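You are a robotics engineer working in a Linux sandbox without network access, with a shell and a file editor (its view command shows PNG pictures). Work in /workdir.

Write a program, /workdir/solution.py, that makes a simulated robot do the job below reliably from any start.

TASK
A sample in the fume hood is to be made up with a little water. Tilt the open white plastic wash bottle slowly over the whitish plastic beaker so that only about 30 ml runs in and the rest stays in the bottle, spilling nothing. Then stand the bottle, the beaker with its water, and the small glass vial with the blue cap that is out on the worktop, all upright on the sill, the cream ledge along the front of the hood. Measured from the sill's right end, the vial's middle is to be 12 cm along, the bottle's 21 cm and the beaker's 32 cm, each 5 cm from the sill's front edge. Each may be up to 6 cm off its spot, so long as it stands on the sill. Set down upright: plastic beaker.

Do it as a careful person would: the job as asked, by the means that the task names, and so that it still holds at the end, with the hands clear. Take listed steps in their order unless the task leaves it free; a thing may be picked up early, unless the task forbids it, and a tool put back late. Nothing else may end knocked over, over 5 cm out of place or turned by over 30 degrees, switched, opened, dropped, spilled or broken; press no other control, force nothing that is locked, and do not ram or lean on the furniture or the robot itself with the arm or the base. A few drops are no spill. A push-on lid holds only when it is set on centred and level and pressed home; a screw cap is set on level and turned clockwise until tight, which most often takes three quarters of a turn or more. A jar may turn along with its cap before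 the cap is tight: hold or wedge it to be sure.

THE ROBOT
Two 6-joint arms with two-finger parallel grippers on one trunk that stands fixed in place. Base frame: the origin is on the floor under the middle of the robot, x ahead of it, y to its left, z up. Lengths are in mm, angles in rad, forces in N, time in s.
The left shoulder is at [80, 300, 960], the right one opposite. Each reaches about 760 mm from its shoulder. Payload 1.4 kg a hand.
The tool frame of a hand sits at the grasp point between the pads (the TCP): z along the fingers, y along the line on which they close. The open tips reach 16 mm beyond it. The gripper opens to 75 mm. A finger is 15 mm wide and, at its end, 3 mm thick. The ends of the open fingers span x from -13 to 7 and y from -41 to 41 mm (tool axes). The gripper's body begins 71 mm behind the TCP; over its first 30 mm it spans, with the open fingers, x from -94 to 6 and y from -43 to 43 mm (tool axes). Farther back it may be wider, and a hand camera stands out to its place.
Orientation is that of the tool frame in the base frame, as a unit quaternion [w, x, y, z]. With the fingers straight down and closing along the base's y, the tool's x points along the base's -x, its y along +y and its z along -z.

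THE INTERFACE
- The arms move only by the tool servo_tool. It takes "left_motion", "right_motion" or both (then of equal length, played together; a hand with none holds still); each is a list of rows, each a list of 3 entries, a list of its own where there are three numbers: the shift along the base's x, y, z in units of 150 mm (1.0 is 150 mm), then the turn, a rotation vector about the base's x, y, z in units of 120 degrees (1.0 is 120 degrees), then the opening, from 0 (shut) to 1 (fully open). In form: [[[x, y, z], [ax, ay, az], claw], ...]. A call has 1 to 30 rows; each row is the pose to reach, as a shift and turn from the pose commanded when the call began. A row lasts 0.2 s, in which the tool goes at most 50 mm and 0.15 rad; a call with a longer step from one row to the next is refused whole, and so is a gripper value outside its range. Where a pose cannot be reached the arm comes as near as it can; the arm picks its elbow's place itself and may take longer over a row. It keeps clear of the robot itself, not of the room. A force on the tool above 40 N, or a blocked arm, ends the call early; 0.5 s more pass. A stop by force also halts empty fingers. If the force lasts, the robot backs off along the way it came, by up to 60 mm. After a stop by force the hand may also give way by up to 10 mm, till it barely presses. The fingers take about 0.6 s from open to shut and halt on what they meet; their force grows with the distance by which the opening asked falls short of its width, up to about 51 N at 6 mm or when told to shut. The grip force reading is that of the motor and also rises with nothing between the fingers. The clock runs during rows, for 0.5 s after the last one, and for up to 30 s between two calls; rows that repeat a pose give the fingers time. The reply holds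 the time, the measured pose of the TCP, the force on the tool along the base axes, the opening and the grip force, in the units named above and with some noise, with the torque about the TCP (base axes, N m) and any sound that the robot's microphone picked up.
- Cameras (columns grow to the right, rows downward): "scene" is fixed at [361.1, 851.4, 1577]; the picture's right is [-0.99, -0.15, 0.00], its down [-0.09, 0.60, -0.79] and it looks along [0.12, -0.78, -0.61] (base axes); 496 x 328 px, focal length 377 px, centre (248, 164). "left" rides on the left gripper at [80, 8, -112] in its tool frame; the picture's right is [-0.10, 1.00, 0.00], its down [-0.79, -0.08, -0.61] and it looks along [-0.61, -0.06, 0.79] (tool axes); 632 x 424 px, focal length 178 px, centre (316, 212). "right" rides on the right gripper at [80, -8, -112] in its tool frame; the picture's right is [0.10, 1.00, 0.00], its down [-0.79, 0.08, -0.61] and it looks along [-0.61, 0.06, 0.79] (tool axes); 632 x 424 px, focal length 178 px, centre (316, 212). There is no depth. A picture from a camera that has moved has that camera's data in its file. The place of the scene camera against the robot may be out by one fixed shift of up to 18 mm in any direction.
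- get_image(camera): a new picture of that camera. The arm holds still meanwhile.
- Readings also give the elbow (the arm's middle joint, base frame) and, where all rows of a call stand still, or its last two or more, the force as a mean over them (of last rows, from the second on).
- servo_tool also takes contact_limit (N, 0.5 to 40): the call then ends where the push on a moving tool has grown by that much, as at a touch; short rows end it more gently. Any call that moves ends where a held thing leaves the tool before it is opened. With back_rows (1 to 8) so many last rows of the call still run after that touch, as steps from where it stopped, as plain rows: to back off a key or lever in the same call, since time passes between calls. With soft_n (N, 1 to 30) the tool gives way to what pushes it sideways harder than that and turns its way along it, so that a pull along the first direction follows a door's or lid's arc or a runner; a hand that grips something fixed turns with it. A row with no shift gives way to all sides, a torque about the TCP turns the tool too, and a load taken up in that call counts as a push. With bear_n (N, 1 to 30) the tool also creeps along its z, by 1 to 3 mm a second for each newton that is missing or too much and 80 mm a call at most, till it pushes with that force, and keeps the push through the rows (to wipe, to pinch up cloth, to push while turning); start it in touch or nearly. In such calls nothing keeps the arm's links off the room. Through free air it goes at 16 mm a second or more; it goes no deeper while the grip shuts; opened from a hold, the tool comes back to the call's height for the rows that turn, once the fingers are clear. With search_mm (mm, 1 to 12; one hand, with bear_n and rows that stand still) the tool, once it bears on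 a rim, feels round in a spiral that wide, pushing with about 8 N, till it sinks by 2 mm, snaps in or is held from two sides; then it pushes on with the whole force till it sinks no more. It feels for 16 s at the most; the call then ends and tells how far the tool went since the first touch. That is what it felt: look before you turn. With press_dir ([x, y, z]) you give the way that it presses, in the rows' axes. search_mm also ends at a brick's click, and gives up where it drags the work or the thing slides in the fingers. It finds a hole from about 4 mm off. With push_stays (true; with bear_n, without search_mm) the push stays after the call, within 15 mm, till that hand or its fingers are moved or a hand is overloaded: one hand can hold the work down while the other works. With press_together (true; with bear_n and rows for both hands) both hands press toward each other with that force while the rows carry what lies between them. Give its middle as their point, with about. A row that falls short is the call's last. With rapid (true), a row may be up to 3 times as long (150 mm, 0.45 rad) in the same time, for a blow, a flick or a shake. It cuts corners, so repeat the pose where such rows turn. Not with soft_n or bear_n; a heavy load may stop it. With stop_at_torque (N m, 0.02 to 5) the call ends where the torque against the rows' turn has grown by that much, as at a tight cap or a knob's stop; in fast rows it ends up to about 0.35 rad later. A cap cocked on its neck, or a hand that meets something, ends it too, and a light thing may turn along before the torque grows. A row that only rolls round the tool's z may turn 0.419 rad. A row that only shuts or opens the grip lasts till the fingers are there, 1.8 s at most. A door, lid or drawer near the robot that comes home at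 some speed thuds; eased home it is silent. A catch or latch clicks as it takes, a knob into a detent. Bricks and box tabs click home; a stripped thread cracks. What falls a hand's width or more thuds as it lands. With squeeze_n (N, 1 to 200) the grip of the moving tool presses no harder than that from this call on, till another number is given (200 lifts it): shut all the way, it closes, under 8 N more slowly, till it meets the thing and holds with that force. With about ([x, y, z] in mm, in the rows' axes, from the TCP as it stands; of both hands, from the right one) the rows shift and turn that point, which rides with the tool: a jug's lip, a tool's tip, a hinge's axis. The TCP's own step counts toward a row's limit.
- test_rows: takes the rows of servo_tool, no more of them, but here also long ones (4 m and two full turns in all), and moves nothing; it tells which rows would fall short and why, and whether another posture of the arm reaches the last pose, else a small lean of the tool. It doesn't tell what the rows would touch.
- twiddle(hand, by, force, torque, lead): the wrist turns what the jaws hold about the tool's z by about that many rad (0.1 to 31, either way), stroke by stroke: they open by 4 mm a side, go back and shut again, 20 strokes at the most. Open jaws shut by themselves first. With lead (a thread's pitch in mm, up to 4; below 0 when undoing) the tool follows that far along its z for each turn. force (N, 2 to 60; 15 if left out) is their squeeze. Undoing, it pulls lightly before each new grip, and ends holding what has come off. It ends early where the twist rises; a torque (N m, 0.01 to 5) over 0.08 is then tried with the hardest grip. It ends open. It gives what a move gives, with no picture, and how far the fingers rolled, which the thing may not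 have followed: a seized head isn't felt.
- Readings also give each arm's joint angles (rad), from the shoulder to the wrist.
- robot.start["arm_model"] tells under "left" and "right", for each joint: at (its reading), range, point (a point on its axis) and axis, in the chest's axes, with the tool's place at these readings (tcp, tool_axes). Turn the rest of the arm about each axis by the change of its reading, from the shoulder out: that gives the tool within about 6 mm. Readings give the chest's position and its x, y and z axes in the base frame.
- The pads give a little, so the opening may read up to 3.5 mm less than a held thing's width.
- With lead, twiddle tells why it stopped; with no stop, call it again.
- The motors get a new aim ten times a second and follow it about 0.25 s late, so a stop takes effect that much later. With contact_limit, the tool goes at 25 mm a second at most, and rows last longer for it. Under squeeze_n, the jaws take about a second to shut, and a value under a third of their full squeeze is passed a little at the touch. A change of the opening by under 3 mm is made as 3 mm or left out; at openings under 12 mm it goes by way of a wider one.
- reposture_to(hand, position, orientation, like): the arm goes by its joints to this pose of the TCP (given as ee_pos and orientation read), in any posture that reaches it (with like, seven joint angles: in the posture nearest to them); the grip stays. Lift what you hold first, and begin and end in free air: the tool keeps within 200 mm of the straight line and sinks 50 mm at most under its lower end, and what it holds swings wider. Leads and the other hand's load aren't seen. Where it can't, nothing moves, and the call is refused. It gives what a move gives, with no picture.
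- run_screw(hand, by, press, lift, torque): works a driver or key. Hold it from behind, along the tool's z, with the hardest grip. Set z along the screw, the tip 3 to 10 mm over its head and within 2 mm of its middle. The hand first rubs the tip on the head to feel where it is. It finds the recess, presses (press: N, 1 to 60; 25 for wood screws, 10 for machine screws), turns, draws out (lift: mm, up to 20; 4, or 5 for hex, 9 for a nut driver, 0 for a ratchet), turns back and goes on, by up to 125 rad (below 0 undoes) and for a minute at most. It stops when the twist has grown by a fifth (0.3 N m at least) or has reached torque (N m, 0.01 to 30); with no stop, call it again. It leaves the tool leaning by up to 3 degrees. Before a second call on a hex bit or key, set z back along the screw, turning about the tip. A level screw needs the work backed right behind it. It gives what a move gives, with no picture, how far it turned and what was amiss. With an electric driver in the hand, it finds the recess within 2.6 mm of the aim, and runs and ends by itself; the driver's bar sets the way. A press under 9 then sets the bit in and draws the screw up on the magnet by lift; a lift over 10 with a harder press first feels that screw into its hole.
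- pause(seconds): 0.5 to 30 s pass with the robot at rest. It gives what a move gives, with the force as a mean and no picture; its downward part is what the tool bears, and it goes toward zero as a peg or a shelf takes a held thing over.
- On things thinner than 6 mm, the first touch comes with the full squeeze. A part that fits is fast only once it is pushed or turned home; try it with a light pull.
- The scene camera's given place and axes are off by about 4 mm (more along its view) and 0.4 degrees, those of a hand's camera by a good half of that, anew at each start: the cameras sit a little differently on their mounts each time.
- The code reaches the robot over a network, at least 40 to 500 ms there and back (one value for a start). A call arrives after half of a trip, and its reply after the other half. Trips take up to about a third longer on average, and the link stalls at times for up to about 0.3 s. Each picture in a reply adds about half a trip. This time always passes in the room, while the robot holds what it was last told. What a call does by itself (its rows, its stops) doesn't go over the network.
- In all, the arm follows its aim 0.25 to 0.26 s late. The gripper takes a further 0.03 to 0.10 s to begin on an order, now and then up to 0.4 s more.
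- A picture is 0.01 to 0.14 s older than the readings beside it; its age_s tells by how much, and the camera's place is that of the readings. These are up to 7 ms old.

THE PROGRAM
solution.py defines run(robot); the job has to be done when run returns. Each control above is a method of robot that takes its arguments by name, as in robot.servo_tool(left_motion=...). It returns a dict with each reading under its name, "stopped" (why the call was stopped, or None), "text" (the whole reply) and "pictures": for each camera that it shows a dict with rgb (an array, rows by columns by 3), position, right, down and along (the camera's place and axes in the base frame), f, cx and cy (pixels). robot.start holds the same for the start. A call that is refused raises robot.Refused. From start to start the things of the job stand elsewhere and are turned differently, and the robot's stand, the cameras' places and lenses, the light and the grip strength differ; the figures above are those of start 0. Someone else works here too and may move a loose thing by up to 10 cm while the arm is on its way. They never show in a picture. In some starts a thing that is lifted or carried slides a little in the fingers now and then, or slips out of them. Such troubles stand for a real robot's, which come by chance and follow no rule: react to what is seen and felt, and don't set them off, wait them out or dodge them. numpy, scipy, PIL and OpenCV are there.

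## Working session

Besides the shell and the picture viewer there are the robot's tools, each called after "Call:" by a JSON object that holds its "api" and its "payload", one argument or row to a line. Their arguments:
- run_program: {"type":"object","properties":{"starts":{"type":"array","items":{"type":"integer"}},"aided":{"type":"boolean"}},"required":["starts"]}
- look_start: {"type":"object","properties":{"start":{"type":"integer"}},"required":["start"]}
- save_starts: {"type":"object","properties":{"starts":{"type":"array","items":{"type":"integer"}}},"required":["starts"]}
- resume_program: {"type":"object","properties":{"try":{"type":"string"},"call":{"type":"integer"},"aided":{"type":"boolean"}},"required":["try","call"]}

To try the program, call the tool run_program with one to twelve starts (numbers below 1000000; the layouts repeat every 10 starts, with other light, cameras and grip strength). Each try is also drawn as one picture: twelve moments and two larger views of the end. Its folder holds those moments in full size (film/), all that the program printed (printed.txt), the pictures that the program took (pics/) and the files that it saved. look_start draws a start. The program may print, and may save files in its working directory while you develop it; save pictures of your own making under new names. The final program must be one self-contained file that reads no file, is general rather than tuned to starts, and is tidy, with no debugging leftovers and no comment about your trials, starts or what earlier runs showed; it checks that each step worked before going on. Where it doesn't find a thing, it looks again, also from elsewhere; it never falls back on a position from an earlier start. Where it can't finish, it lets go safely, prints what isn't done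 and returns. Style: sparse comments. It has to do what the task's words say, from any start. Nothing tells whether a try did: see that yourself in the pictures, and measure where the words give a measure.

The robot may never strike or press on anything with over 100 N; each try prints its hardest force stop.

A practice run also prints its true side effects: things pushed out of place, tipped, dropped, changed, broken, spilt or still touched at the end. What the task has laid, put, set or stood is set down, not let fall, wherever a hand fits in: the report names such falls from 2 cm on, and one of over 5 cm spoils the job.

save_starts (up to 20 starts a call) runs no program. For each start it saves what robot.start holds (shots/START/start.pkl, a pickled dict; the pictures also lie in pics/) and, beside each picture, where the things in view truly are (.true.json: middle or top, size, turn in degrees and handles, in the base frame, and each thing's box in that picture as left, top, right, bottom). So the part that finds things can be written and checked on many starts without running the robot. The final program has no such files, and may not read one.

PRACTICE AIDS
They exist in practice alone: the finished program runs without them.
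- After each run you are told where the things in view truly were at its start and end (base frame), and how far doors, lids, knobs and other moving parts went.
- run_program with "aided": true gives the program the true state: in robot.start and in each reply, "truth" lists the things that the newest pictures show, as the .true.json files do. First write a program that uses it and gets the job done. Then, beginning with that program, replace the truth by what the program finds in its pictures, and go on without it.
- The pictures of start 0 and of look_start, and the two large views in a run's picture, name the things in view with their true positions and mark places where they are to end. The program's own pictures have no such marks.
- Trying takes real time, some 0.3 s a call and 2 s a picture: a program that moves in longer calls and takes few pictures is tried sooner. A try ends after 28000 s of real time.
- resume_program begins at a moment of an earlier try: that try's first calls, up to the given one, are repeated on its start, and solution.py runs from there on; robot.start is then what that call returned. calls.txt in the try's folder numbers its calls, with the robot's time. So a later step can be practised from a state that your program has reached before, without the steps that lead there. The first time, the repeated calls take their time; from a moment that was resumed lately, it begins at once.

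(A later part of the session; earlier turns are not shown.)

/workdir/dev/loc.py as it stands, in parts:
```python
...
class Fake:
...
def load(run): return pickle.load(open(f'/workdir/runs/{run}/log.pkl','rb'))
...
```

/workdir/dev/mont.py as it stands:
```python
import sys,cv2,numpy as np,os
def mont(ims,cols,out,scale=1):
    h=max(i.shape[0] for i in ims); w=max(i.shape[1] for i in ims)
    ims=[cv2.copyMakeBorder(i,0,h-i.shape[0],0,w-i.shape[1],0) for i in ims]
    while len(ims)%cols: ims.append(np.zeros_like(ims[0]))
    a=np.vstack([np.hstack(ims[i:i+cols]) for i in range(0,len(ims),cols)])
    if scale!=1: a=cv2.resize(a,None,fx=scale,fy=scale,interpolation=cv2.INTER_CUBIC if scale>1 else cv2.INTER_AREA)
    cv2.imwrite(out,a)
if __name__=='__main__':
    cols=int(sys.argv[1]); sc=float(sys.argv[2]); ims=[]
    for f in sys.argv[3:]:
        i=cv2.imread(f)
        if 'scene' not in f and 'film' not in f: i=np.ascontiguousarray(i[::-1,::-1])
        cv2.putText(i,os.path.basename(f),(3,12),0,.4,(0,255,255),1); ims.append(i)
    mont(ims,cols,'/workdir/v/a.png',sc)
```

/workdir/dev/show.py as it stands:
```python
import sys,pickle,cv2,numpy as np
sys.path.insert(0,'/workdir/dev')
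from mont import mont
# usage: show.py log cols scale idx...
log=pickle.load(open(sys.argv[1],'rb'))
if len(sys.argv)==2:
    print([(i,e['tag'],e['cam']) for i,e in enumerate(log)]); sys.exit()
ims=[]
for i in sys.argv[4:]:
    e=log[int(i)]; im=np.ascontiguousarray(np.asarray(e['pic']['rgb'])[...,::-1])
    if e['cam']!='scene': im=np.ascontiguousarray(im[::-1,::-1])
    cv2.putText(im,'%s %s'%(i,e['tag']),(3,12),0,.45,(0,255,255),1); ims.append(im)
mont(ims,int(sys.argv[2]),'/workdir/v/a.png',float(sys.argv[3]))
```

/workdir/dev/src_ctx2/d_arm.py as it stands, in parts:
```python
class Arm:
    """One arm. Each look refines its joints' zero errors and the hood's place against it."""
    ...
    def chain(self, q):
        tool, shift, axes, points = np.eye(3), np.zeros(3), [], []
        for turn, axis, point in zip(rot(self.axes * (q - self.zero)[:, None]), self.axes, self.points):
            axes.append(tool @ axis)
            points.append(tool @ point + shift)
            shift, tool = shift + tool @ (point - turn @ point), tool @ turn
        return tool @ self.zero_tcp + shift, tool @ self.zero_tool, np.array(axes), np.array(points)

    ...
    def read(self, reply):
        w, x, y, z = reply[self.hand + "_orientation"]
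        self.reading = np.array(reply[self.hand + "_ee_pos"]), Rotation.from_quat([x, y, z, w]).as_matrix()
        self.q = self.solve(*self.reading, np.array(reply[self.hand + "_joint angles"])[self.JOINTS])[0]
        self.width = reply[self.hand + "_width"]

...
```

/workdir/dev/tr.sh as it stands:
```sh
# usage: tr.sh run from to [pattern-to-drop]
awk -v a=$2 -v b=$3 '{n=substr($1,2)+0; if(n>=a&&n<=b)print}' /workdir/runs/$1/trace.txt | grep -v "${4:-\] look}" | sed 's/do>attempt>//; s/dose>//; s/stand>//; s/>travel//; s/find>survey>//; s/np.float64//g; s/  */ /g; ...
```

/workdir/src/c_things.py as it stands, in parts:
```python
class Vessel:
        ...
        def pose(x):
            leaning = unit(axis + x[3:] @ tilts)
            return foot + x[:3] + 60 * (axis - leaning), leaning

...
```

```bash
cd /workdir
grep -c leant runs/008_*/trace.txt; python3 - <<'E'
exec(open('/workdir/dev/loc.py').read())
for run,s in (('008_start2',2),('007_start3',3)):
    L=load(run); a=Arm(Fake(s),'right')
    if s==2: print(a.points, a.zero, a.low,a.high, np.linalg.norm(np.diff(np.vstack([a.points,a.zero_tcp]),axis=0),axis=1))
    for i,e in enumerate(L):
        if e['cam']=='right' and (e['pose'][0][0]>125 and e['w']<60 or 'tip' in e['tag'] or e['tag']=='pour'):
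            t,R,ax,P=a.chain(e['q']+e['errors']); P=P-e['origin']; print(i,e['call'],'tcp',e['pose'][0].round(),'elbow',P[2].round(),'w1',P[3].round(),'w2',P[4].round(),'w3',P[5].round(),e['q'].round(2).tolist())
E
python3 dev/show.py runs/008_start2/log.pkl 2 1 0 1; ls runs/008_start2/film
```

```text
runs/008_start0/trace.txt:0
runs/008_start11/trace.txt:0
runs/008_start2/trace.txt:13
runs/008_start4/trace.txt:0
[[  60.1 -300.2  919. ]
 [  76.2 -312.   959.9]
 [  81.2 -315.7 1223.8]
 [ 280.5 -461.7 1274.9]
 [ 312.6 -485.3 1201.1]
 [ 280.9 -461.9 1165.6]] [-0.6  0.   1.6  1.5  1.6 -0.6] [-2.6 -1.5  0.3 -1.5  0.  -2.1] [3.  2.1 3.1 1.5 3.1 2.1] [ 45.5 264.  252.3  83.9  53.  138.2]
26 69 tcp [187. 207. 168.] elbow [-203.   -7.  256.] w1 [ 13. 111. 310.] w2 [ 86. 151. 315.] w3 [100. 159. 264.] [0.5, 0.61, 0.99, 0.41, 1.56, -0.05]
27 73 tcp [159. 250. 138.] elbow [-198.   71.  209.] w1 [-27. 247. 269.] w2 [ 30. 305. 251.] w3 [ 42. 288. 202.] [0.8, 0.88, 0.69, 0.7, 2.18, -1.29]
33 95 tcp [186. 207. 169.] elbow [-204.   -7.  255.] w1 [ 12. 110. 311.] w2 [ 86. 150. 315.] w3 [ 99. 158. 265.] [0.5, 0.61, 0.98, 0.42, 1.55, -0.04]
34 99 tcp [165. 253. 129.] elbow [-193.   73.  201.] w1 [-21. 247. 262.] w2 [ 37. 304. 241.] w3 [ 47. 287. 192.] [0.8, 0.91, 0.66, 0.73, 2.15, -1.43]
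56 159 tcp [143. 103.  86.] elbow [-232.  -38.  278.] w1 [  1.  58. 280.] w2 [ 76.  89. 260.] w3 [ 77.  86. 207.] [0.4, 0.44, 1.37, 0.5, 1.67, 0.08]
57 161 tcp [172. 118.  74.] elbow [-208.  -26.  263.] w1 [ 25.  72. 264.] w2 [100. 104. 245.] w3 [102. 101. 192.] [0.41, 0.56, 1.25, 0.47, 1.69, 0.07]
58 163 tcp [184. 117.  53.] elbow [-193.  -22.  253.] w1 [ 41.  73. 246.] w2 [116. 104. 226.] w3 [117. 100. 173.] [0.4, 0.63, 1.21, 0.46, 1.68, 0.06]
59 165 tcp [184. 117.  49.] elbow [-193.  -23.  253.] w1 [ 41.  72. 241.] w2 [116. 102. 221.] w3 [117.  99. 168.] [0.39, 0.62, 1.23, 0.44, 1.68, 0.06]
60 167 tcp [184. 115.  48.] elbow [-193.  -23.  253.] w1 [ 40.  72. 240.] w2 [116. 102. 220.] w3 [117.  99. 168.] [0.39, 0.62, 1.24, 0.43, 1.68, 0.06]
61 169 tcp [214. 129.  40.] elbow [-169.  -13.  232.] w1 [ 64.  82. 227.] w2 [141. 112. 210.] w3 [144. 110. 157.] [0.39, 0.75, 1.08, 0.43, 1.67, 0.05]
62 173 tcp [212. 125.  62.] elbow [-160.  -11.  222.] w1 [ 72.  82. 257.] w2 [147. 112. 236.] w3 [147. 109. 183.] [0.39, 0.8, 0.87, 0.64, 1.67, 0.05]
12 32 tcp [103. 139. 183.] elbow [-302.  -22.  301.] w1 [-72.  73. 340.] w2 [  6. 105. 338.] w3 [ 17. 108. 286.] [0.37, 0.14, 1.53, 0.46, 1.62, -0.01]
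13 36 tcp [161. 249. 136.] elbow [-191.  109.  207.] w1 [-12. 273. 279.] w2 [ 46. 326. 250.] w3 [ 52. 303. 203.] [0.74, 0.88, 0.65, 0.92, 2.24, -1.32]
14 39 tcp [158. 254. 136.] elbow [-201.  112.  215.] w1 [-24. 288. 248.] w2 [ 33. 345. 223.] w3 [ 43. 319. 179.] [0.78, 0.85, 0.84, 0.72, 2.42, -1.48]
17 44 tcp [158. 255. 142.] elbow [-202.  113.  215.] w1 [-25. 290. 248.] w2 [ 32. 347. 225.] w3 [ 43. 320. 180.] [0.79, 0.85, 0.84, 0.7, 2.45, -1.51]
36 100 tcp [142.  98.  96.] elbow [-263.  -15.  291.] w1 [-22.  54. 272.] w2 [ 58.  77. 260.] w3 [ 64.  78. 208.] [0.28, 0.29, 1.62, 0.34, 1.62, 0.0]
37 102 tcp [166. 111.  75.] elbow [-237.   -5.  281.] w1 [  2.  68. 251.] w2 [ 82.  93. 240.] w3 [ 88.  93. 188.] [0.3, 0.41, 1.54, 0.31, 1.64, 0.01]
38 104 tcp [181. 116.  64.] elbow [-224.   -2.  275.] w1 [ 15.  70. 237.] w2 [ 94.  94. 227.] w3 [101.  95. 175.] [0.29, 0.46, 1.51, 0.26, 1.63, 0.02]
39 106 tcp [214. 123.  39.] elbow [-191.    8.  254.] w1 [ 47.  79. 212.] w2 [127. 103. 203.] w3 [134. 103. 150.] [0.29, 0.61, 1.37, 0.24, 1.64, 0.01]
40 110 tcp [217. 125.  87.] elbow [-191.    8.  254.] w1 [ 51.  80. 260.] w2 [131. 103. 250.] w3 [137. 104. 198.] [0.29, 0.62, 1.18, 0.44, 1.64, 0.01]
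00_0s.png
01_29s.png
02_48s.png
03_73s.png
04_96s.png
05_116s.png
06_153s.png
07_185s.png
08_234s.png
09_297s.png
10_354s.png
11_439s.png
```

View /workdir/v/a.png

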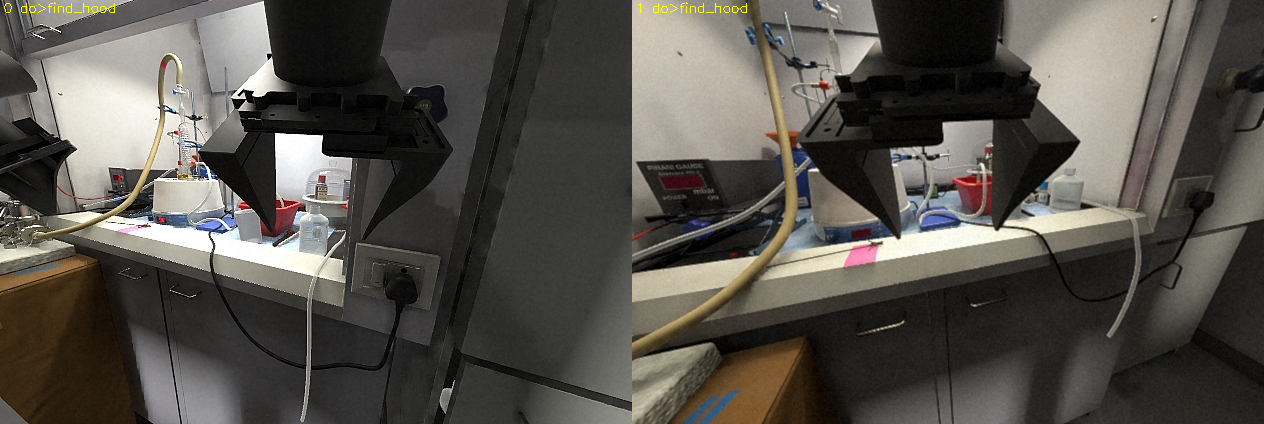

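```bash
cd /workdir; wc -l src/*.py; cat src/a_base.py src/b_view.py
```

```text
   71 src/a_base.py
  132 src/b_view.py
  112 src/c_things.py
  144 src/d_arm.py
  163 src/e_plan.py
  283 src/f_job.py
  905 total
"""Pours 30 ml from the wash bottle into the beaker, then stands both and the vial on the sill.

Places are in the hood frame, in mm: its origin is the right end of the sill's front edge,
x points into the hood, y along the sill to the left, z up.
"""
import cv2
import numpy as np
from scipy.optimize import least_squares
from scipy.spatial.transform import Rotation

UP = np.array([0.0, 0.0, 1.0])
SILL_EDGES = np.array([[91.2, 0.0], [9.2, 0.0], [-8.1, -34.8], [-8.4, -61.4]])
SILL_BACK = SILL_EDGES[0, 0]
WORKTOP, CLUTTER = -22.0, 88.0
BORE, NECK, BOTTOM = 35.5, 12.0, 3.1
DOSE = 30.0
HIDDEN, FINGER, FREE = 0, 1, 2


class Failed(Exception):
    pass


class Blocked(Failed):
    pass


def unit(v):
    return v / np.maximum(np.linalg.norm(v, axis=-1, keepdims=True), 1e-9)


def rot(vector):
    return Rotation.from_rotvec(vector).as_matrix()


def rotvec(matrix):
    return Rotation.from_matrix(matrix).as_rotvec()


def angle(a, b):
    return np.degrees(np.arccos(np.clip(a @ b, -1, 1)))


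def ease(t):
    t = np.clip(t, 0, 1)
    return t * t * (3 - 2 * t)


def swing(a, b):
    """The shortest rotation that takes direction a to direction b."""
    return rot(unit(np.cross(a, b)) * np.radians(angle(a, b)))


def heading(yaw, pitch):
    """Tool axes with the fingers pitched down from level and the camera under the hand."""
    turn = Rotation.from_euler("ZY", [yaw, pitch], degrees=True).as_matrix()
    return turn @ np.array([[0.0, 0, 1], [0, 1, 0], [-1, 0, 0]])


def grid(*axes):
    return np.stack(np.meshgrid(*axes, indexing="ij"), -1).reshape(-1, len(axes))


def gripper_parts(width):
    """Corners of the fingers, the gripper's body and the wrist, in tool axes."""
    finger = np.vstack([grid([-8, 6], [0, 3], [16]), grid([-90, 6], [0, 24], [-62, -71])])
    finger = finger + [0, width / 2, 0]
    body = grid([-94, 6], [-43, 43], [-71, -101])
    return [finger, finger * [1, -1, 1], body, grid([-76, -12], [-32, 32], [-101, -190])]


def sample(image, uv):
    flat = uv.reshape(-1, 2).astype(np.float32)
    count = len(flat)
    flat = np.vstack([flat, np.zeros((1024 - count % 1024, 2), np.float32)])
    found = cv2.remap(image, flat.reshape(-1, 1024, 2), None, cv2.INTER_LINEAR)
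    return found.reshape((-1,) + image.shape[2:])[:count].reshape(uv.shape[:-1] + image.shape[2:])


class View:
    """A hand camera's picture, with the gripper masked out."""

    def __init__(self, picture, tcp, tool, width):
        self.rgb = np.ascontiguousarray(picture["rgb"], np.uint8)
        self.focal, self.width = picture["f"], width
        self.centre = np.array([picture["cx"], picture["cy"]]) - 0.5
        self.mount = (picture["position"] - tcp) @ tool
        self.mount_axes = np.array([picture[k] for k in ("right", "down", "along")]) @ tool
        self.set_tool(tcp, tool)
        self.smooth = cv2.GaussianBlur(self.rgb.astype(np.float32), (0, 0), 0.7)
        gx, gy = (cv2.Scharr(self.smooth, -1, i, 1 - i) / 32 for i in (1, 0))
        xx, yy, xy = (gx * gx).mean(2), (gy * gy).mean(2), (gx * gy).mean(2)
        self.tensor = np.dstack([xx, yy, xy])
        self.edge = np.dstack([xx - yy, 2 * xy]) / (xx + yy + 6)[..., None]
        self.mask = np.pad(np.full(np.subtract(xx.shape, 6), FREE, np.uint8), 3)
        for part, kind in zip(gripper_parts(width), (FINGER, FINGER, HIDDEN, HIDDEN)):
            self.hide(tcp + part @ tool.T, kind)

    def set_tool(self, tcp, tool):
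        self.tcp, self.tool = tcp, tool
        self.eye, self.axes = tcp + tool @ self.mount, self.mount_axes @ tool.T

    def hide(self, points, kind=HIDDEN):
        hull = cv2.convexHull(self.pixels(points).round().astype(np.int32))
        cv2.fillConvexPoly(self.mask, hull, kind)
        cv2.polylines(self.mask, [hull], True, kind, 3)

    def pixels(self, points):
        local = (points - self.eye) @ self.axes.T
        return self.centre + self.focal * local[..., :2] / np.maximum(local[..., 2:], 1)

    def rays(self, uv):
        flat = (uv - self.centre) / self.focal
        return unit(np.concatenate([flat, np.ones_like(flat[..., :1])], -1) @ self.axes)

    def sees(self, points):
        ray = points - self.eye
        over_sill = self.eye[2] + ray[..., 2] * (SILL_BACK - self.eye[0]) / np.maximum(ray[..., 0], 1)
        clear = (points[..., 0] < SILL_BACK) | (over_sill > 1) | (points[..., 2] > 0)
        between = np.abs((points - self.tcp) @ self.tool[:, 1]) < self.width / 2 + 1
        return clear & (sample(self.mask, self.pixels(points)) >= np.where(between, FINGER, FREE))

    def agreement(self, uv, normal, edge=None):
        """Near 1 where the picture has an edge with that normal, below 0 where one crosses it."""
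        found = sample(self.edge if edge is None else edge, uv)
        nx, ny = normal[..., 0], normal[..., 1]
        return found[..., 0] * (nx * nx - ny * ny) + found[..., 1] * 2 * nx * ny

    def nearest_edges(self, uv, normal, reach):
        steps = np.arange(-reach, reach + 0.01, 0.25)
        xx, yy, xy = sample(self.tensor, uv[:, None] + steps[:, None] * normal[:, None]).transpose(2, 0, 1)
        nx, ny = normal[:, :1], normal[:, 1:]
        across = xx * nx * nx + yy * ny * ny + 2 * xy * nx * ny
        strength = np.sqrt(np.maximum(5 * across - 4 * (xx + yy), 0))
        peak = np.zeros_like(strength)
        peak[:, 1:-1] = (strength[:, 1:-1] >= strength[:, :-2]) & (strength[:, 1:-1] > strength[:, 2:])
        weight = peak * strength / (strength + 4)
        best = (weight * np.exp(-(steps / reach) ** 2)).argmax(1)[:, None]
        top = np.take_along_axis(strength, best, 1)
        mass = (np.abs(steps - steps[best]) <= 1) * (np.maximum(strength - 0.6 * top, 0) + 1e-9)
        offset = (mass * steps).sum(1) / mass.sum(1)
        return uv + offset[:, None] * normal, np.take_along_axis(weight, best, 1)[:, 0]

    def segments(self):
        """The end rays and pixel lengths of the straight edges in the picture."""
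        found = cv2.createLineSegmentDetector().detect(cv2.cvtColor(self.rgb, cv2.COLOR_RGB2GRAY))[0]
        ends = np.zeros((0, 2, 2)) if found is None else found.reshape(-1, 2, 2)
        length = np.linalg.norm(ends[:, 0] - ends[:, 1], axis=1)
        keep = (length > 18) & (sample(self.mask, ends.mean(1)) == FREE)
        return self.rays(ends[keep]), length[keep]


def room_axes(rays, length, guess, doubt):
    """The rotation near guess that puts the straight edges along its axes, and their length along each."""
    normal, middle = unit(np.cross(rays[:, 0], rays[:, 1])), unit(rays.sum(1))
    axes, rows = guess, np.arange(len(length))
    for spread in np.repeat(np.geomspace(doubt, 0.004, 5), 4):
        lever = np.sqrt(1.02 - (middle @ axes) ** 2)
        errors = normal @ axes / lever
        which = np.abs(errors).argmin(1)
        error, variance = errors[rows, which], spread ** 2 + (0.25 / length) ** 2
        fit = 1 / (1 + error ** 2 / variance)
        weight = length / 60 / variance * fit ** 2
        slope = np.cross(axes.T[which], normal) / lever[rows, which, None]
        stiffness = slope.T @ (weight[:, None] * slope) + np.eye(3) * 4 / doubt ** 2
        pull = slope.T @ (weight * error) + rotvec(axes @ guess.T) * 4 / doubt ** 2
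        axes = rot(-np.linalg.solve(stiffness, pull)) @ axes
    return axes, np.bincount(which, length * fit, 3)


def eye_over_sill(rays, length, guess, doubt):
    """The camera's x and z at which the edges along y fall on the sill's, and the dips of those that do."""
    normal, middle = unit(np.cross(rays[:, 0], rays[:, 1])), unit(rays.sum(1))
    along = np.abs(normal[:, 1]) < 0.005 + 0.5 / length
    dip, length = np.arctan2(-middle[along, 2], middle[along, 0]), length[along]
    dips = np.arange(0, 2.8, 0.0005)
    eye = guess
    for reach, count, spread in ((2.5 * doubt, 201, 0.005), (doubt / 10 + 1, 41, 0.003)):
        votes = np.sqrt(np.minimum(np.exp(-0.5 * ((dips[:, None] - dip) / spread) ** 2) @ length, 300))
        eyes = eye + grid(*[np.linspace(-reach, reach, count)] * 2)
        seen = np.arctan2(eyes[:, 1:] - SILL_EDGES[:, 1], SILL_EDGES[:, 0] - eyes[:, :1])
        support = np.interp(seen, dips, votes)
        best = (support.sum(1) - 1.5 * (((eyes - guess) / doubt) ** 2).sum(1)).argmax()
        eye = eyes[best]
    return eye, seen[best, support[best] > 4]


def sill_end(view):
    """The y at which the sill's cream front face gives way to the dark panel, or None."""
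    y = view.eye[1] + np.arange(-350, 450, 2.0)
    face, under = (np.c_[x + 0 * y, y, z + 0 * y] for x, z in ((-4, -27), (-8, -48)))
    seen = view.sees(face) & view.sees(under)
    light, dark = (sample(view.smooth, view.pixels(p[seen])).mean(1) + 8 for p in (face, under))
    contrast = np.log(light / dark)
    if len(contrast) < 100:
        return None
    on_sill = np.clip(contrast / np.percentile(contrast, 75), 0, 1) - 0.5
    end = np.cumsum(on_sill).argmin()
    if end < 10 or on_sill[end:].sum() < 20:
        return None
    return y[seen][end] + 1
```

```bash
cd /workdir; cat src/c_things.py src/d_arm.py
```

```text
class Vessel:
    """A round thing. Its outline is made of sides (radius, height, radius, height, count) and
    rings (radius, height, half the arc that faces the camera, count)."""

    def __init__(self, name, sides, rings, sure, spot, hold, pitch, opening, squeeze, weight, lean=1.0):
        self.name, self.sure, self.spot, self.lean = name, sure, np.array([50.0, spot, 0]), lean
        self.hold, self.pitch, self.opening, self.squeeze, self.weight = hold, pitch, opening, squeeze, weight
        rows = []
        for r1, z1, r2, z2, count in sides:
            for t, side in grid((np.arange(count) + 0.5) / count, [1, -1]):
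                rows.append((r1 + (r2 - r1) * t, z1 + (z2 - z1) * t, (r2 - r1) / (z2 - z1), side, 0))
        for r, z, arc, count in rings:
            rows += [(r, z, 0, 0, np.radians(arc) * ((2 * i + 1) / count - 1)) for i in range(count)]
        self.r, self.z, self.slope, self.side, self.around = np.array(rows).T
        self.radius, self.height = self.r.max(), self.z.max()

    def hull(self, foot, axis):
        across = unit(np.cross(axis, [0.3, 1, 0.2]))
        ring = self.radius * rot(np.linspace(0, 2 * np.pi, 16)[:, None] * axis) @ across
        return np.vstack([foot + ring + z * axis for z in np.linspace(0, self.height, 4)])

    def outline(self, view, foot, axis):
        """Points of the outline, their pixels and the outline's normals there."""
        foot = foot[..., None, :]
        height = (view.eye - foot) @ axis
        front = view.eye - foot - height[..., None] * axis
        cosine = (self.r - self.slope * (self.z - height)) / np.linalg.norm(front, axis=-1)
        around = np.where(self.side == 0, self.around, self.side * np.arccos(np.clip(cosine, -0.95, 0.95)))
        front = unit(front)
        out = np.cos(around)[..., None] * front + np.sin(around)[..., None] * np.cross(axis, front)
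        points = foot + self.z[:, None] * axis + self.r[:, None] * out
        tangent = np.where(self.side[:, None] == 0, np.cross(axis, out), axis + self.slope[:, None] * out)
        uv = view.pixels(points)
        return points, uv, unit(view.pixels(points + 0.2 * tangent) - uv)[..., ::-1] * [1, -1]

    def score(self, view, foot, axis, edge=None):
        points, uv, normal = self.outline(view, foot, axis)
        seen = view.sees(points)
        total = (view.agreement(uv, normal, edge) * seen).sum(-1)
        return total / np.maximum(seen.sum(-1), 0.65 * len(self.r))

    def fit(self, view, foot, axis, doubt, lean, reaches=(4, 2.5, 1.5)):
        """Foot, axis and score of the best outline near a guess; doubt is in mm, lean in degrees."""
        across = unit(np.cross(axis, view.eye - foot))
        tilts = np.radians([across, np.cross(axis, across)])

        def pose(x):
            leaning = unit(axis + x[3:] @ tilts)
            return foot + x[:3] + 60 * (axis - leaning), leaning

        x = np.zeros(5)
        for reach in reaches:
            points, uv, normal = self.outline(view, *pose(x))
            found, weight = view.nearest_edges(uv, normal, reach)
            weight = weight * view.sees(points) * 3 / reach

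            def errors(x):
                miss = ((self.outline(view, *pose(x))[1] - found) * normal).sum(1) * weight
                return np.r_[np.sign(miss) * np.sqrt(np.log1p(miss ** 2)), x[:3] / doubt, x[3:] / lean]

            x = least_squares(errors, x, max_nfev=12).x
        return (*pose(x), self.score(view, *pose(x)))

    def search(self, view, feet, axes, doubt, lean, tries=5):
        """The best fit that starts from any of these feet and axes."""
        edge = cv2.GaussianBlur(view.edge, (0, 0), 1.3)
        starts = [(part + 60 * (axes[0] - axis), axis) for axis in axes
                  for part in np.array_split(feet, len(feet) // 2000 + 1)]
        scores = np.concatenate([self.score(view, part, axis, edge) for part, axis in starts])
        feet = np.vstack([part for part, _ in starts])
        axes = np.vstack([np.tile(axis, (len(part), 1)) for part, axis in starts])
        fits = []
        for _ in range(tries):
            best = scores.argmax()
            fits.append(self.fit(view, feet[best], axes[best], doubt, lean))
            scores[np.linalg.norm(feet + 60 * axes - feet[best] - 60 * axes[best], axis=1) < 6] = -1
        return max(fits, key=lambda fit: fit[2])

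    def search_near(self, view, foot, axis, span=12, lean=2):
        ray = unit(foot + 60 * axis - view.eye)
        across = unit(np.cross(ray, axis))
        steps = np.linspace(-span, span, 15)
        shifts = grid(steps, steps, [-span / 2, 0, span / 2]) @ [across, np.cross(ray, across), ray]
        return self.search(view, foot + shifts, [axis], span / 2, lean, tries=3)

    def search_everywhere(self, view):
        feet = np.vstack([grid(np.arange(SILL_BACK + self.radius - 8, 340, 4), np.arange(20, 440, 3), [WORKTOP]),
                          grid(np.arange(12, SILL_BACK, 4), np.arange(20, 440, 3), [0])])
        feet = feet[view.sees(feet + 0.85 * self.height * UP)]
        if self is VIAL:
            red, green, blue = sample(view.smooth, view.pixels(feet + 74 * UP)).T
            feet = feet[(blue - red > 0.25 * (blue + red) + 5) & (green - red > 0.35 * (blue - red))]
        if not len(feet):
            return self.spot, UP, 0.0
        axes = [UP]
        if self.lean > 3:
            axes += [unit(UP + 0.1 * np.array(way)) for way in ((1, 0, 0), (-1, 0, 0), (0, 1, 0), (0, -1, 0))]
        return self.search(view, feet, axes, np.array([6, 6, 3]), self.lean, tries=8)


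BOTTLE = Vessel("wash bottle",
                [(37, 8, 37, 87, 22), (36.3, 93, 31, 97.3, 2), (31, 97.3, 15.5, 108, 4), (13.2, 113, 13.2, 125, 5)],
                [(13.2, 127, 180, 18), (33, 2.8, 45, 10)],
                sure=0.54, spot=210, hold=72, pitch=25, opening=75, squeeze=30, weight=1.1)
BEAKER = Vessel("beaker", [(29.3, 10, 30.8, 86, 14)], [(34, 92, 180, 40), (29.3, 4, 70, 10)],
                sure=0.66, spot=320, hold=58, pitch=34, opening=75, squeeze=15, weight=0.5, lean=6.0)
VIAL = Vessel("vial", [(13.5, 4, 13.5, 48, 8), (12.5, 64, 12.5, 81, 5)],
              [(12.5, 82.7, 75, 7), (12.5, 62.7, 75, 7), (13.5, 47.7, 55, 4), (13.5, 18.5, 55, 4), (12, 0.3, 60, 4)],
              sure=0.4, spot=120, hold=44, pitch=42, opening=50, squeeze=20, weight=0.25)
VESSELS = BOTTLE, BEAKER, VIAL


class Arm:
    """One arm. Each look refines its joints' zero errors and the hood's place against it."""

    JOINTS = [0, 1, 3, 4, 5, 6]
    FRICTION = np.array([3.5, 9, 9.5, 8, 5.5, 5]) / 1e3
    GIVE = np.array([15, 15, 15, 95, 95, 95]) / 1e6
    UNKNOWN = np.diag(np.square([0.2, 0.015, 0.02, 0.035, 0.035, 0.035, 300, 300, 300]))

    def __init__(self, robot, hand):
        self.robot, self.hand = robot, hand
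        model, chest = robot.start["arm_model"][hand], np.array(robot.start["chest position"])
        self.axes = unit(np.array(model["axis"])[self.JOINTS])
        self.points = np.array(model["point"])[self.JOINTS] + chest
        self.zero = np.array(model["at"])[self.JOINTS]
        self.low, self.high = np.array(model["range"])[self.JOINTS].T
        self.low[2] = 0.26
        self.zero_tcp = np.array(model["tcp"]) + chest
        self.zero_tool = Rotation.from_matrix(np.array(model["tool_axes"]).T).as_matrix()
        self.errors, self.origin, self.doubt = np.zeros(6), np.zeros(3), self.UNKNOWN
        self.bias, self.load, self.claw = np.zeros(6), 0.0, 1.0
        self.read(robot.start)
        self.aim = self.chain(self.q)[:2]

    def chain(self, q):
        tool, shift, axes, points = np.eye(3), np.zeros(3), [], []
        for turn, axis, point in zip(rot(self.axes * (q - self.zero)[:, None]), self.axes, self.points):
            axes.append(tool @ axis)
            points.append(tool @ point + shift)
            shift, tool = shift + tool @ (point - turn @ point), tool @ turn
        return tool @ self.zero_tcp + shift, tool @ self.zero_tool, np.array(axes), np.array(points)

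    def solve(self, tcp, tool, q, errors=0.0):
        for _ in range(30):
            at, facing, axes, points = self.chain(q + errors)
            gap = np.r_[tcp - at, 200 * rotvec(tool @ facing.T)]
            miss = np.linalg.norm(gap)
            if miss < 0.02:
                break
            slope = np.hstack([np.cross(axes, at - points), 200 * axes])
            step = np.linalg.solve(slope @ slope.T + (1 + miss) * np.eye(6), slope @ gap)
            q = np.clip(q + step / max(1, 2 * np.abs(step).max()), self.low, self.high)
        return q, miss

    def joints_for(self, tcp, tool, q):
        return self.solve(tcp + self.origin, tool, q, self.errors)

    def pose(self, q=None):
        tcp, tool = self.chain((self.q if q is None else q) + self.errors)[:2]
        return tcp - self.origin, tool

    def read(self, reply):
        w, x, y, z = reply[self.hand + "_orientation"]
        self.reading = np.array(reply[self.hand + "_ee_pos"]), Rotation.from_quat([x, y, z, w]).as_matrix()
        self.q = self.solve(*self.reading, np.array(reply[self.hand + "_joint angles"])[self.JOINTS])[0]
        self.width = reply[self.hand + "_width"]

    def picture(self):
        view = View(self.robot.get_image(camera=self.hand)["pictures"][self.hand], *self.reading, self.width)
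        view.set_tool(*self.pose())
        return view

    def correct(self, view, turns, shifts, gaps, spreads):
        """Kalman step: the camera has to turn about turns, and shift along shifts, by gaps."""
        axes, points = self.chain(self.q + self.errors)[2:]
        slope = np.hstack([np.array(turns) @ axes.T + shifts @ np.cross(axes, view.eye + self.origin - points).T,
                           -np.array(shifts)])
        gain = self.doubt @ slope.T @ np.linalg.inv(slope @ self.doubt @ slope.T + np.diag(np.square(spreads)))
        change = gain @ gaps
        self.errors, self.origin = self.errors + change[:6], self.origin + change[6:]
        self.doubt = self.doubt - gain @ slope @ self.doubt
        view.set_tool(*self.pose())

    def align(self, view, turn_doubt=0.03, shift_doubt=8):
        """Square the view with the room and set it against the sill; gives the number of sill edges seen."""
        self.doubt = self.doubt + np.diag(np.square([0.001, 0.002, 0.002, 0.005, 0.004, 0.004, 0.5, 0.5, 0.5]))
        rays, length = view.segments()
        if len(length) < 10:
            return 0
        axes, support = room_axes(rays, length, np.eye(3), turn_doubt)
        spreads = 0.002 + 1.5 / (support.sum() - support + 1)
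        self.correct(view, np.eye(3), np.zeros((3, 3)), -rotvec(axes), spreads)
        eye, dips = eye_over_sill(rays @ axes, length, view.eye[[0, 2]], shift_doubt)
        if len(dips):
            across = np.c_[np.sin(dips), 0 * dips, np.cos(dips)]
            self.correct(view, 0 * across, across, across[:, [0, 2]] @ (eye - view.eye[[0, 2]]), [1.0] * len(dips))
        return len(dips)

    def look(self):
        view = self.picture()
        self.align(view)
        return view

    def sag(self, q, load):
        tcp, _, axes, points = self.chain(q)
        return load * self.GIVE * np.cross(axes, tcp - points)[:, 2]

    def send(self, aims, **options):
        for first in range(0, len(aims), 30):
            tcp, tool = self.aim
            part = aims[first:first + 30]
            rows = [[((p - tcp) / 150).tolist(), (rotvec(r @ tool.T) / np.radians(120)).tolist(), self.claw]
                    for p, r in part]
            reply = self.robot.servo_tool(**{self.hand + "_motion": rows}, **options)
            self.read(reply)
            self.aim = part[-1]
            if reply["stopped"]:
                self.aim = self.chain(self.q + self.bias + self.sag(self.q, self.load))[:2]
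                raise Failed(f"the {self.hand} arm stopped: {reply['stopped']}")

    def follow(self, poses, load=None, learn=True):
        """Go through the poses, one a row, aiming off for the joints' friction and for the load."""
        loads = np.linspace(self.load, self.load if load is None else load, len(poses) + 1)
        q = mark = self.q
        lead = self.solve(*self.aim, q)[0] - q - self.sag(q, self.load)
        way, aims = np.zeros(6), []
        for (tcp, tool), load in zip(poses + poses[-1:] * 2, np.r_[loads[1:], loads[-1], loads[-1]]):
            q, miss = self.joints_for(tcp, tool, q)
            if miss > 3:
                raise Failed(f"a pose is out of the {self.hand} arm's reach")
            moved = np.abs(q - mark) > 0.002
            way, mark = np.where(moved, np.sign(q - mark), way), np.where(moved, q, mark)
            lead = lead + np.abs(way) * np.clip(self.bias + way * self.FRICTION - lead, -0.01, 0.01)
            aims.append(self.chain(np.clip(q + lead + self.sag(q, load), self.low - 0.05, self.high))[:2])
        self.load = loads[-1]
        self.send(aims)
        if learn:
            self.bias = self.bias + np.abs(way) * np.clip(0.6 * (q - self.q), -0.008, 0.008)

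    def move(self, tcp, tool, speed=25, turn=0.08, **options):
        """A smooth straight move; speed is in mm a row, turn in rad a row."""
        at, facing = self.pose()
        shift, twist = tcp - at, rotvec(tool @ facing.T)
        count = int(np.ceil(1.4 * max(1.5, np.linalg.norm(shift) / speed, np.linalg.norm(twist) / turn)))
        self.follow([(at + k * shift, rot(k * twist) @ facing) for k in ease(np.arange(1, count + 1) / count)],
                    **options)

    def grip(self, opening, **options):
        self.claw = opening / 75
        self.send([self.aim] * 3, **options)

    def wait(self, seconds):
        self.read(self.robot.pause(seconds=seconds))
```

```bash
cd /workdir; cat src/e_plan.py
```

```text
def clearance(arm, tcp, tool, width, others, load=np.zeros((0, 3))):
    """How near the hand and its load come to the sill, the worktop, the right wall and other vessels."""
    points = [load]
    for part in gripper_parts(width):
        i, j = np.triu_indices(len(part))
        points += [part[i] + t * (part[j] - part[i]) for t in (0.0, 0.25, 0.5, 0.75)]
    points.append(grid([70, 90], [-10, 10], [-122, -102]) + [0, -8 if arm.hand == "right" else 8, 0])
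    points = tcp + np.vstack(points) @ tool.T
    x, y, z = points.T
    gaps = [np.hypot(np.maximum(np.abs(x - 41) - 50, 0), np.maximum(z, 0)), z - WORKTOP,
            np.hypot(np.maximum(-10 - x, 0), np.maximum(y - 8, 0))]
    for vessel, (foot, axis) in others.items():
        height = (points - foot) @ axis
        radial = np.linalg.norm(points - foot - height[:, None] * axis, axis=1)
        gaps.append(np.hypot(np.maximum(radial - vessel.radius, 0), np.maximum(height - vessel.height, 0)))
    return np.min(gaps)


def reachable(arm, poses):
    q = arm.q
    for tcp, tool in poses:
        q, miss = arm.joints_for(tcp, tool, arm.joints_for(tcp, tool, q)[0])
        if miss > 0.5 or np.min([q - arm.low, arm.high - q]) < 0.05:
            return False
    return True


def best_pose(arm, options, width, others):
    """Of (cost, tcp, tool) options, the reachable pose whose way in and out is clearest for its cost."""
    rated = []
    for cost, tcp, tool in options:
        gap = min(clearance(arm, tcp - back * tool[:, 2], tool, width, others) for back in (0, 30, 60, 100))
        if gap > 3:
            rated.append((cost - min(gap, 15), tcp, tool))
    for _, tcp, tool in sorted(rated, key=lambda option: option[0]):
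        if reachable(arm, [(tcp - 100 * tool[:, 2], tool), (tcp, tool), (tcp + 50 * UP, tool)]):
            return tcp, tool
    raise Blocked(f"the {arm.hand} hand has no clear way in")


def retained(tilt):
    """The ml that stay in the bottle at this tilt in degrees."""
    z = np.arange(BOTTOM + 0.25, BOTTLE.height, 0.5)
    radius = np.interp(z, [91, 96, 109], [BORE, 32.7, NECK])
    t = np.radians(tilt)
    weir = 109 if tilt > 90 else BOTTLE.height
    line = np.clip((NECK - (weir - z) / np.tan(t)) / radius, -1, 1)
    return 0.5 * np.sum(radius ** 2 * (np.arccos(line) - line * np.sqrt(1 - line ** 2))) / 1e3


def tilt_for(volume):
    tilts = np.arange(125.0, 30, -0.5)
    return np.interp(volume, [retained(tilt) for tilt in tilts], tilts)


def arc(view, foot, axis, degrees):
    """Directions out from the axis, counted from the side that faces the camera."""
    front = unit(np.cross(np.cross(axis, view.eye - foot), axis))
    return rot(np.radians(degrees)[:, None] * axis) @ front


def on_base(view, foot, axis):
    """The bottle's foot, moved along the axis till the dark band round its base is where it belongs."""
    z = np.arange(9, -2, -0.05)
    ring = foot + 33 * arc(view, foot, axis, np.arange(-35, 36, 2)) + z[:, None, None] * axis
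    shade = np.median(sample(view.smooth, view.pixels(ring)).mean(2), 1)
    dark = shade < 0.85 * np.maximum.accumulate(shade)
    return foot + (z[dark.argmax()] - BOTTOM) * axis if dark.any() else foot


def water_line(view, foot, axis, levels, degrees):
    """Pixels and normals of an arc of the water's edge for each level."""
    def pixels(degrees):
        out = BORE * arc(view, foot, axis, degrees)
        return view.pixels(foot + out + (levels[:, None] - out[:, 2] / axis[2])[..., None] * axis)

    return pixels(degrees), unit(pixels(degrees + 0.5) - pixels(degrees))[..., ::-1] * [1, -1]


def water_level(sights):
    """The water's height in the bottle from several (view, foot, axis), or None."""
    near, far = np.linspace(-60, 60, 25), np.linspace(115, 245, 45)
    levels = np.arange(BOTTOM + 3, 75, 0.2)
    scores = np.mean([view.agreement(*water_line(view, foot, axis, levels, np.r_[near, far])).mean(1)
                      for view, foot, axis in sights], 0)
    found = []
    for view, foot, axis in sights:
        level = levels[scores.argmax()]
        for reach in (1.5, 1):
            (uv, higher), (normal, _) = water_line(view, foot, axis, level + np.arange(2.0), far)
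            edges, weight = view.nearest_edges(uv, normal, reach)
            rises = ((edges - uv) * normal).sum(1) / ((higher - uv) * normal).sum(1)
            level += np.median(rises[weight >= np.median(weight)])
        found.append(level)
    return np.median(found) if scores.max() > 0.3 else None


def cords_on_sill(view, standing):
    """The points of the sill's top that a dark cord is seen to cover."""
    for vessel, place in standing.items():
        view.hide(vessel.hull(*place))
    x = np.arange(6, 90, 2.0)
    points = grid(x, np.arange(70, 440, 2.0), [3])
    shade = sample(view.smooth, view.pixels(points)).mean(1).reshape(len(x), -1)
    dark = shade < 0.5 * cv2.morphologyEx(shade, cv2.MORPH_CLOSE, np.ones((1, 21), np.uint8))
    return points[dark.ravel() & view.sees(points) & (unit(view.eye - points)[:, 2] > 0.4)]


def free_spot(vessel, cords, others):
    """The place nearest to the vessel's spot that keeps clear of cords and other vessels."""
    play = max(43 - vessel.radius, 0)
    spots = grid(np.arange(50 - play, 50.1 + play), vessel.spot[1] + np.arange(-46, 47), [0])
    cost = np.linalg.norm((spots - vessel.spot) * [1.5, 1, 1], axis=1)
    cost += 1e3 * (np.linalg.norm(spots - vessel.spot, axis=1) > 46)
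    if len(cords):
        gap = np.linalg.norm(spots[:, None, :2] - cords[:, :2], axis=2).min(1) - vessel.r[vessel.z < 15].max()
        cost += 10 * np.maximum(8 - gap, 0)
    for other, (foot, _) in others.items():
        gap = np.linalg.norm((spots - foot)[:, :2], axis=1) - vessel.radius - other.radius
        cost += (foot[0] < SILL_BACK + 10) * (3 * np.maximum(24 - gap, 0) + 10 * np.maximum(12 - gap, 0))
    return spots[cost.argmin()]


class Pour:
    """Hand poses that tilt the held bottle's lip over a rim, toward a bearing.

    The hand also rises by twist degrees round the bottle, which takes the lower finger
    out of the stream and away from the rim.
    """

    def __init__(self, grasp, rim, bearing, twist, start):
        self.grasp = grasp
        self.way = np.array([np.cos(np.radians(bearing)), np.sin(np.radians(bearing)), 0])
        self.aim, self.twist, self.start = rim - 6 * self.way + 50 * UP, twist, start

    def pose(self, tilt):
        part, (foot, held) = min(tilt / self.start, 1), self.grasp
        t, twist = np.radians([tilt, self.twist * ease(part)])
        side = unit(np.cross(held, np.cross([0, 1, 0], held)))
        under = np.cos(twist) * side + np.sin(twist) * np.cross(side, held)
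        axis, down = np.cos(t) * UP + np.sin(t) * self.way, np.cos(t) * self.way - np.sin(t) * UP
        tool = np.array([axis, down, np.cross(axis, down)]).T @ [held, under, np.cross(held, under)]
        lip = self.aim - 110 * (1 - part) * self.way
        lip[2] = 6 * np.logaddexp(lip[2] / 6, (CLUTTER + BOTTLE.height * np.cos(t) + BOTTLE.radius * np.sin(t)) / 6)
        return lip - tool @ (foot + BOTTLE.height * held), tool

    def path(self, first, last, step):
        count = int(np.ceil(1.4 * abs(last - first) / step)) + 1
        return [self.pose(first + k * (last - first)) for k in ease(np.arange(1, count + 1) / count)]


def plan_pour(arm, grasp, beaker, start, end):
    rim = beaker[0] + BEAKER.height * beaker[1]
    for twist in (40, 35, 30, 27, 24, 21, 18, 14, 10):
        for bearing in (120, 115, 125, 110, 130, 105, 135, 140):
            pour = Pour(grasp, rim, bearing, twist, start)
            while min(clearance(arm, *pour.pose(t), arm.width, {BEAKER: beaker}) for t in (start, end)) < 20:
                pour.aim = pour.aim + 3 * UP
            if reachable(arm, [pour.pose(t) for t in np.linspace(0, end + 3, 9)]):
                return pour
    raise Blocked("the beaker stands where the bottle can't be tilted over it")
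```

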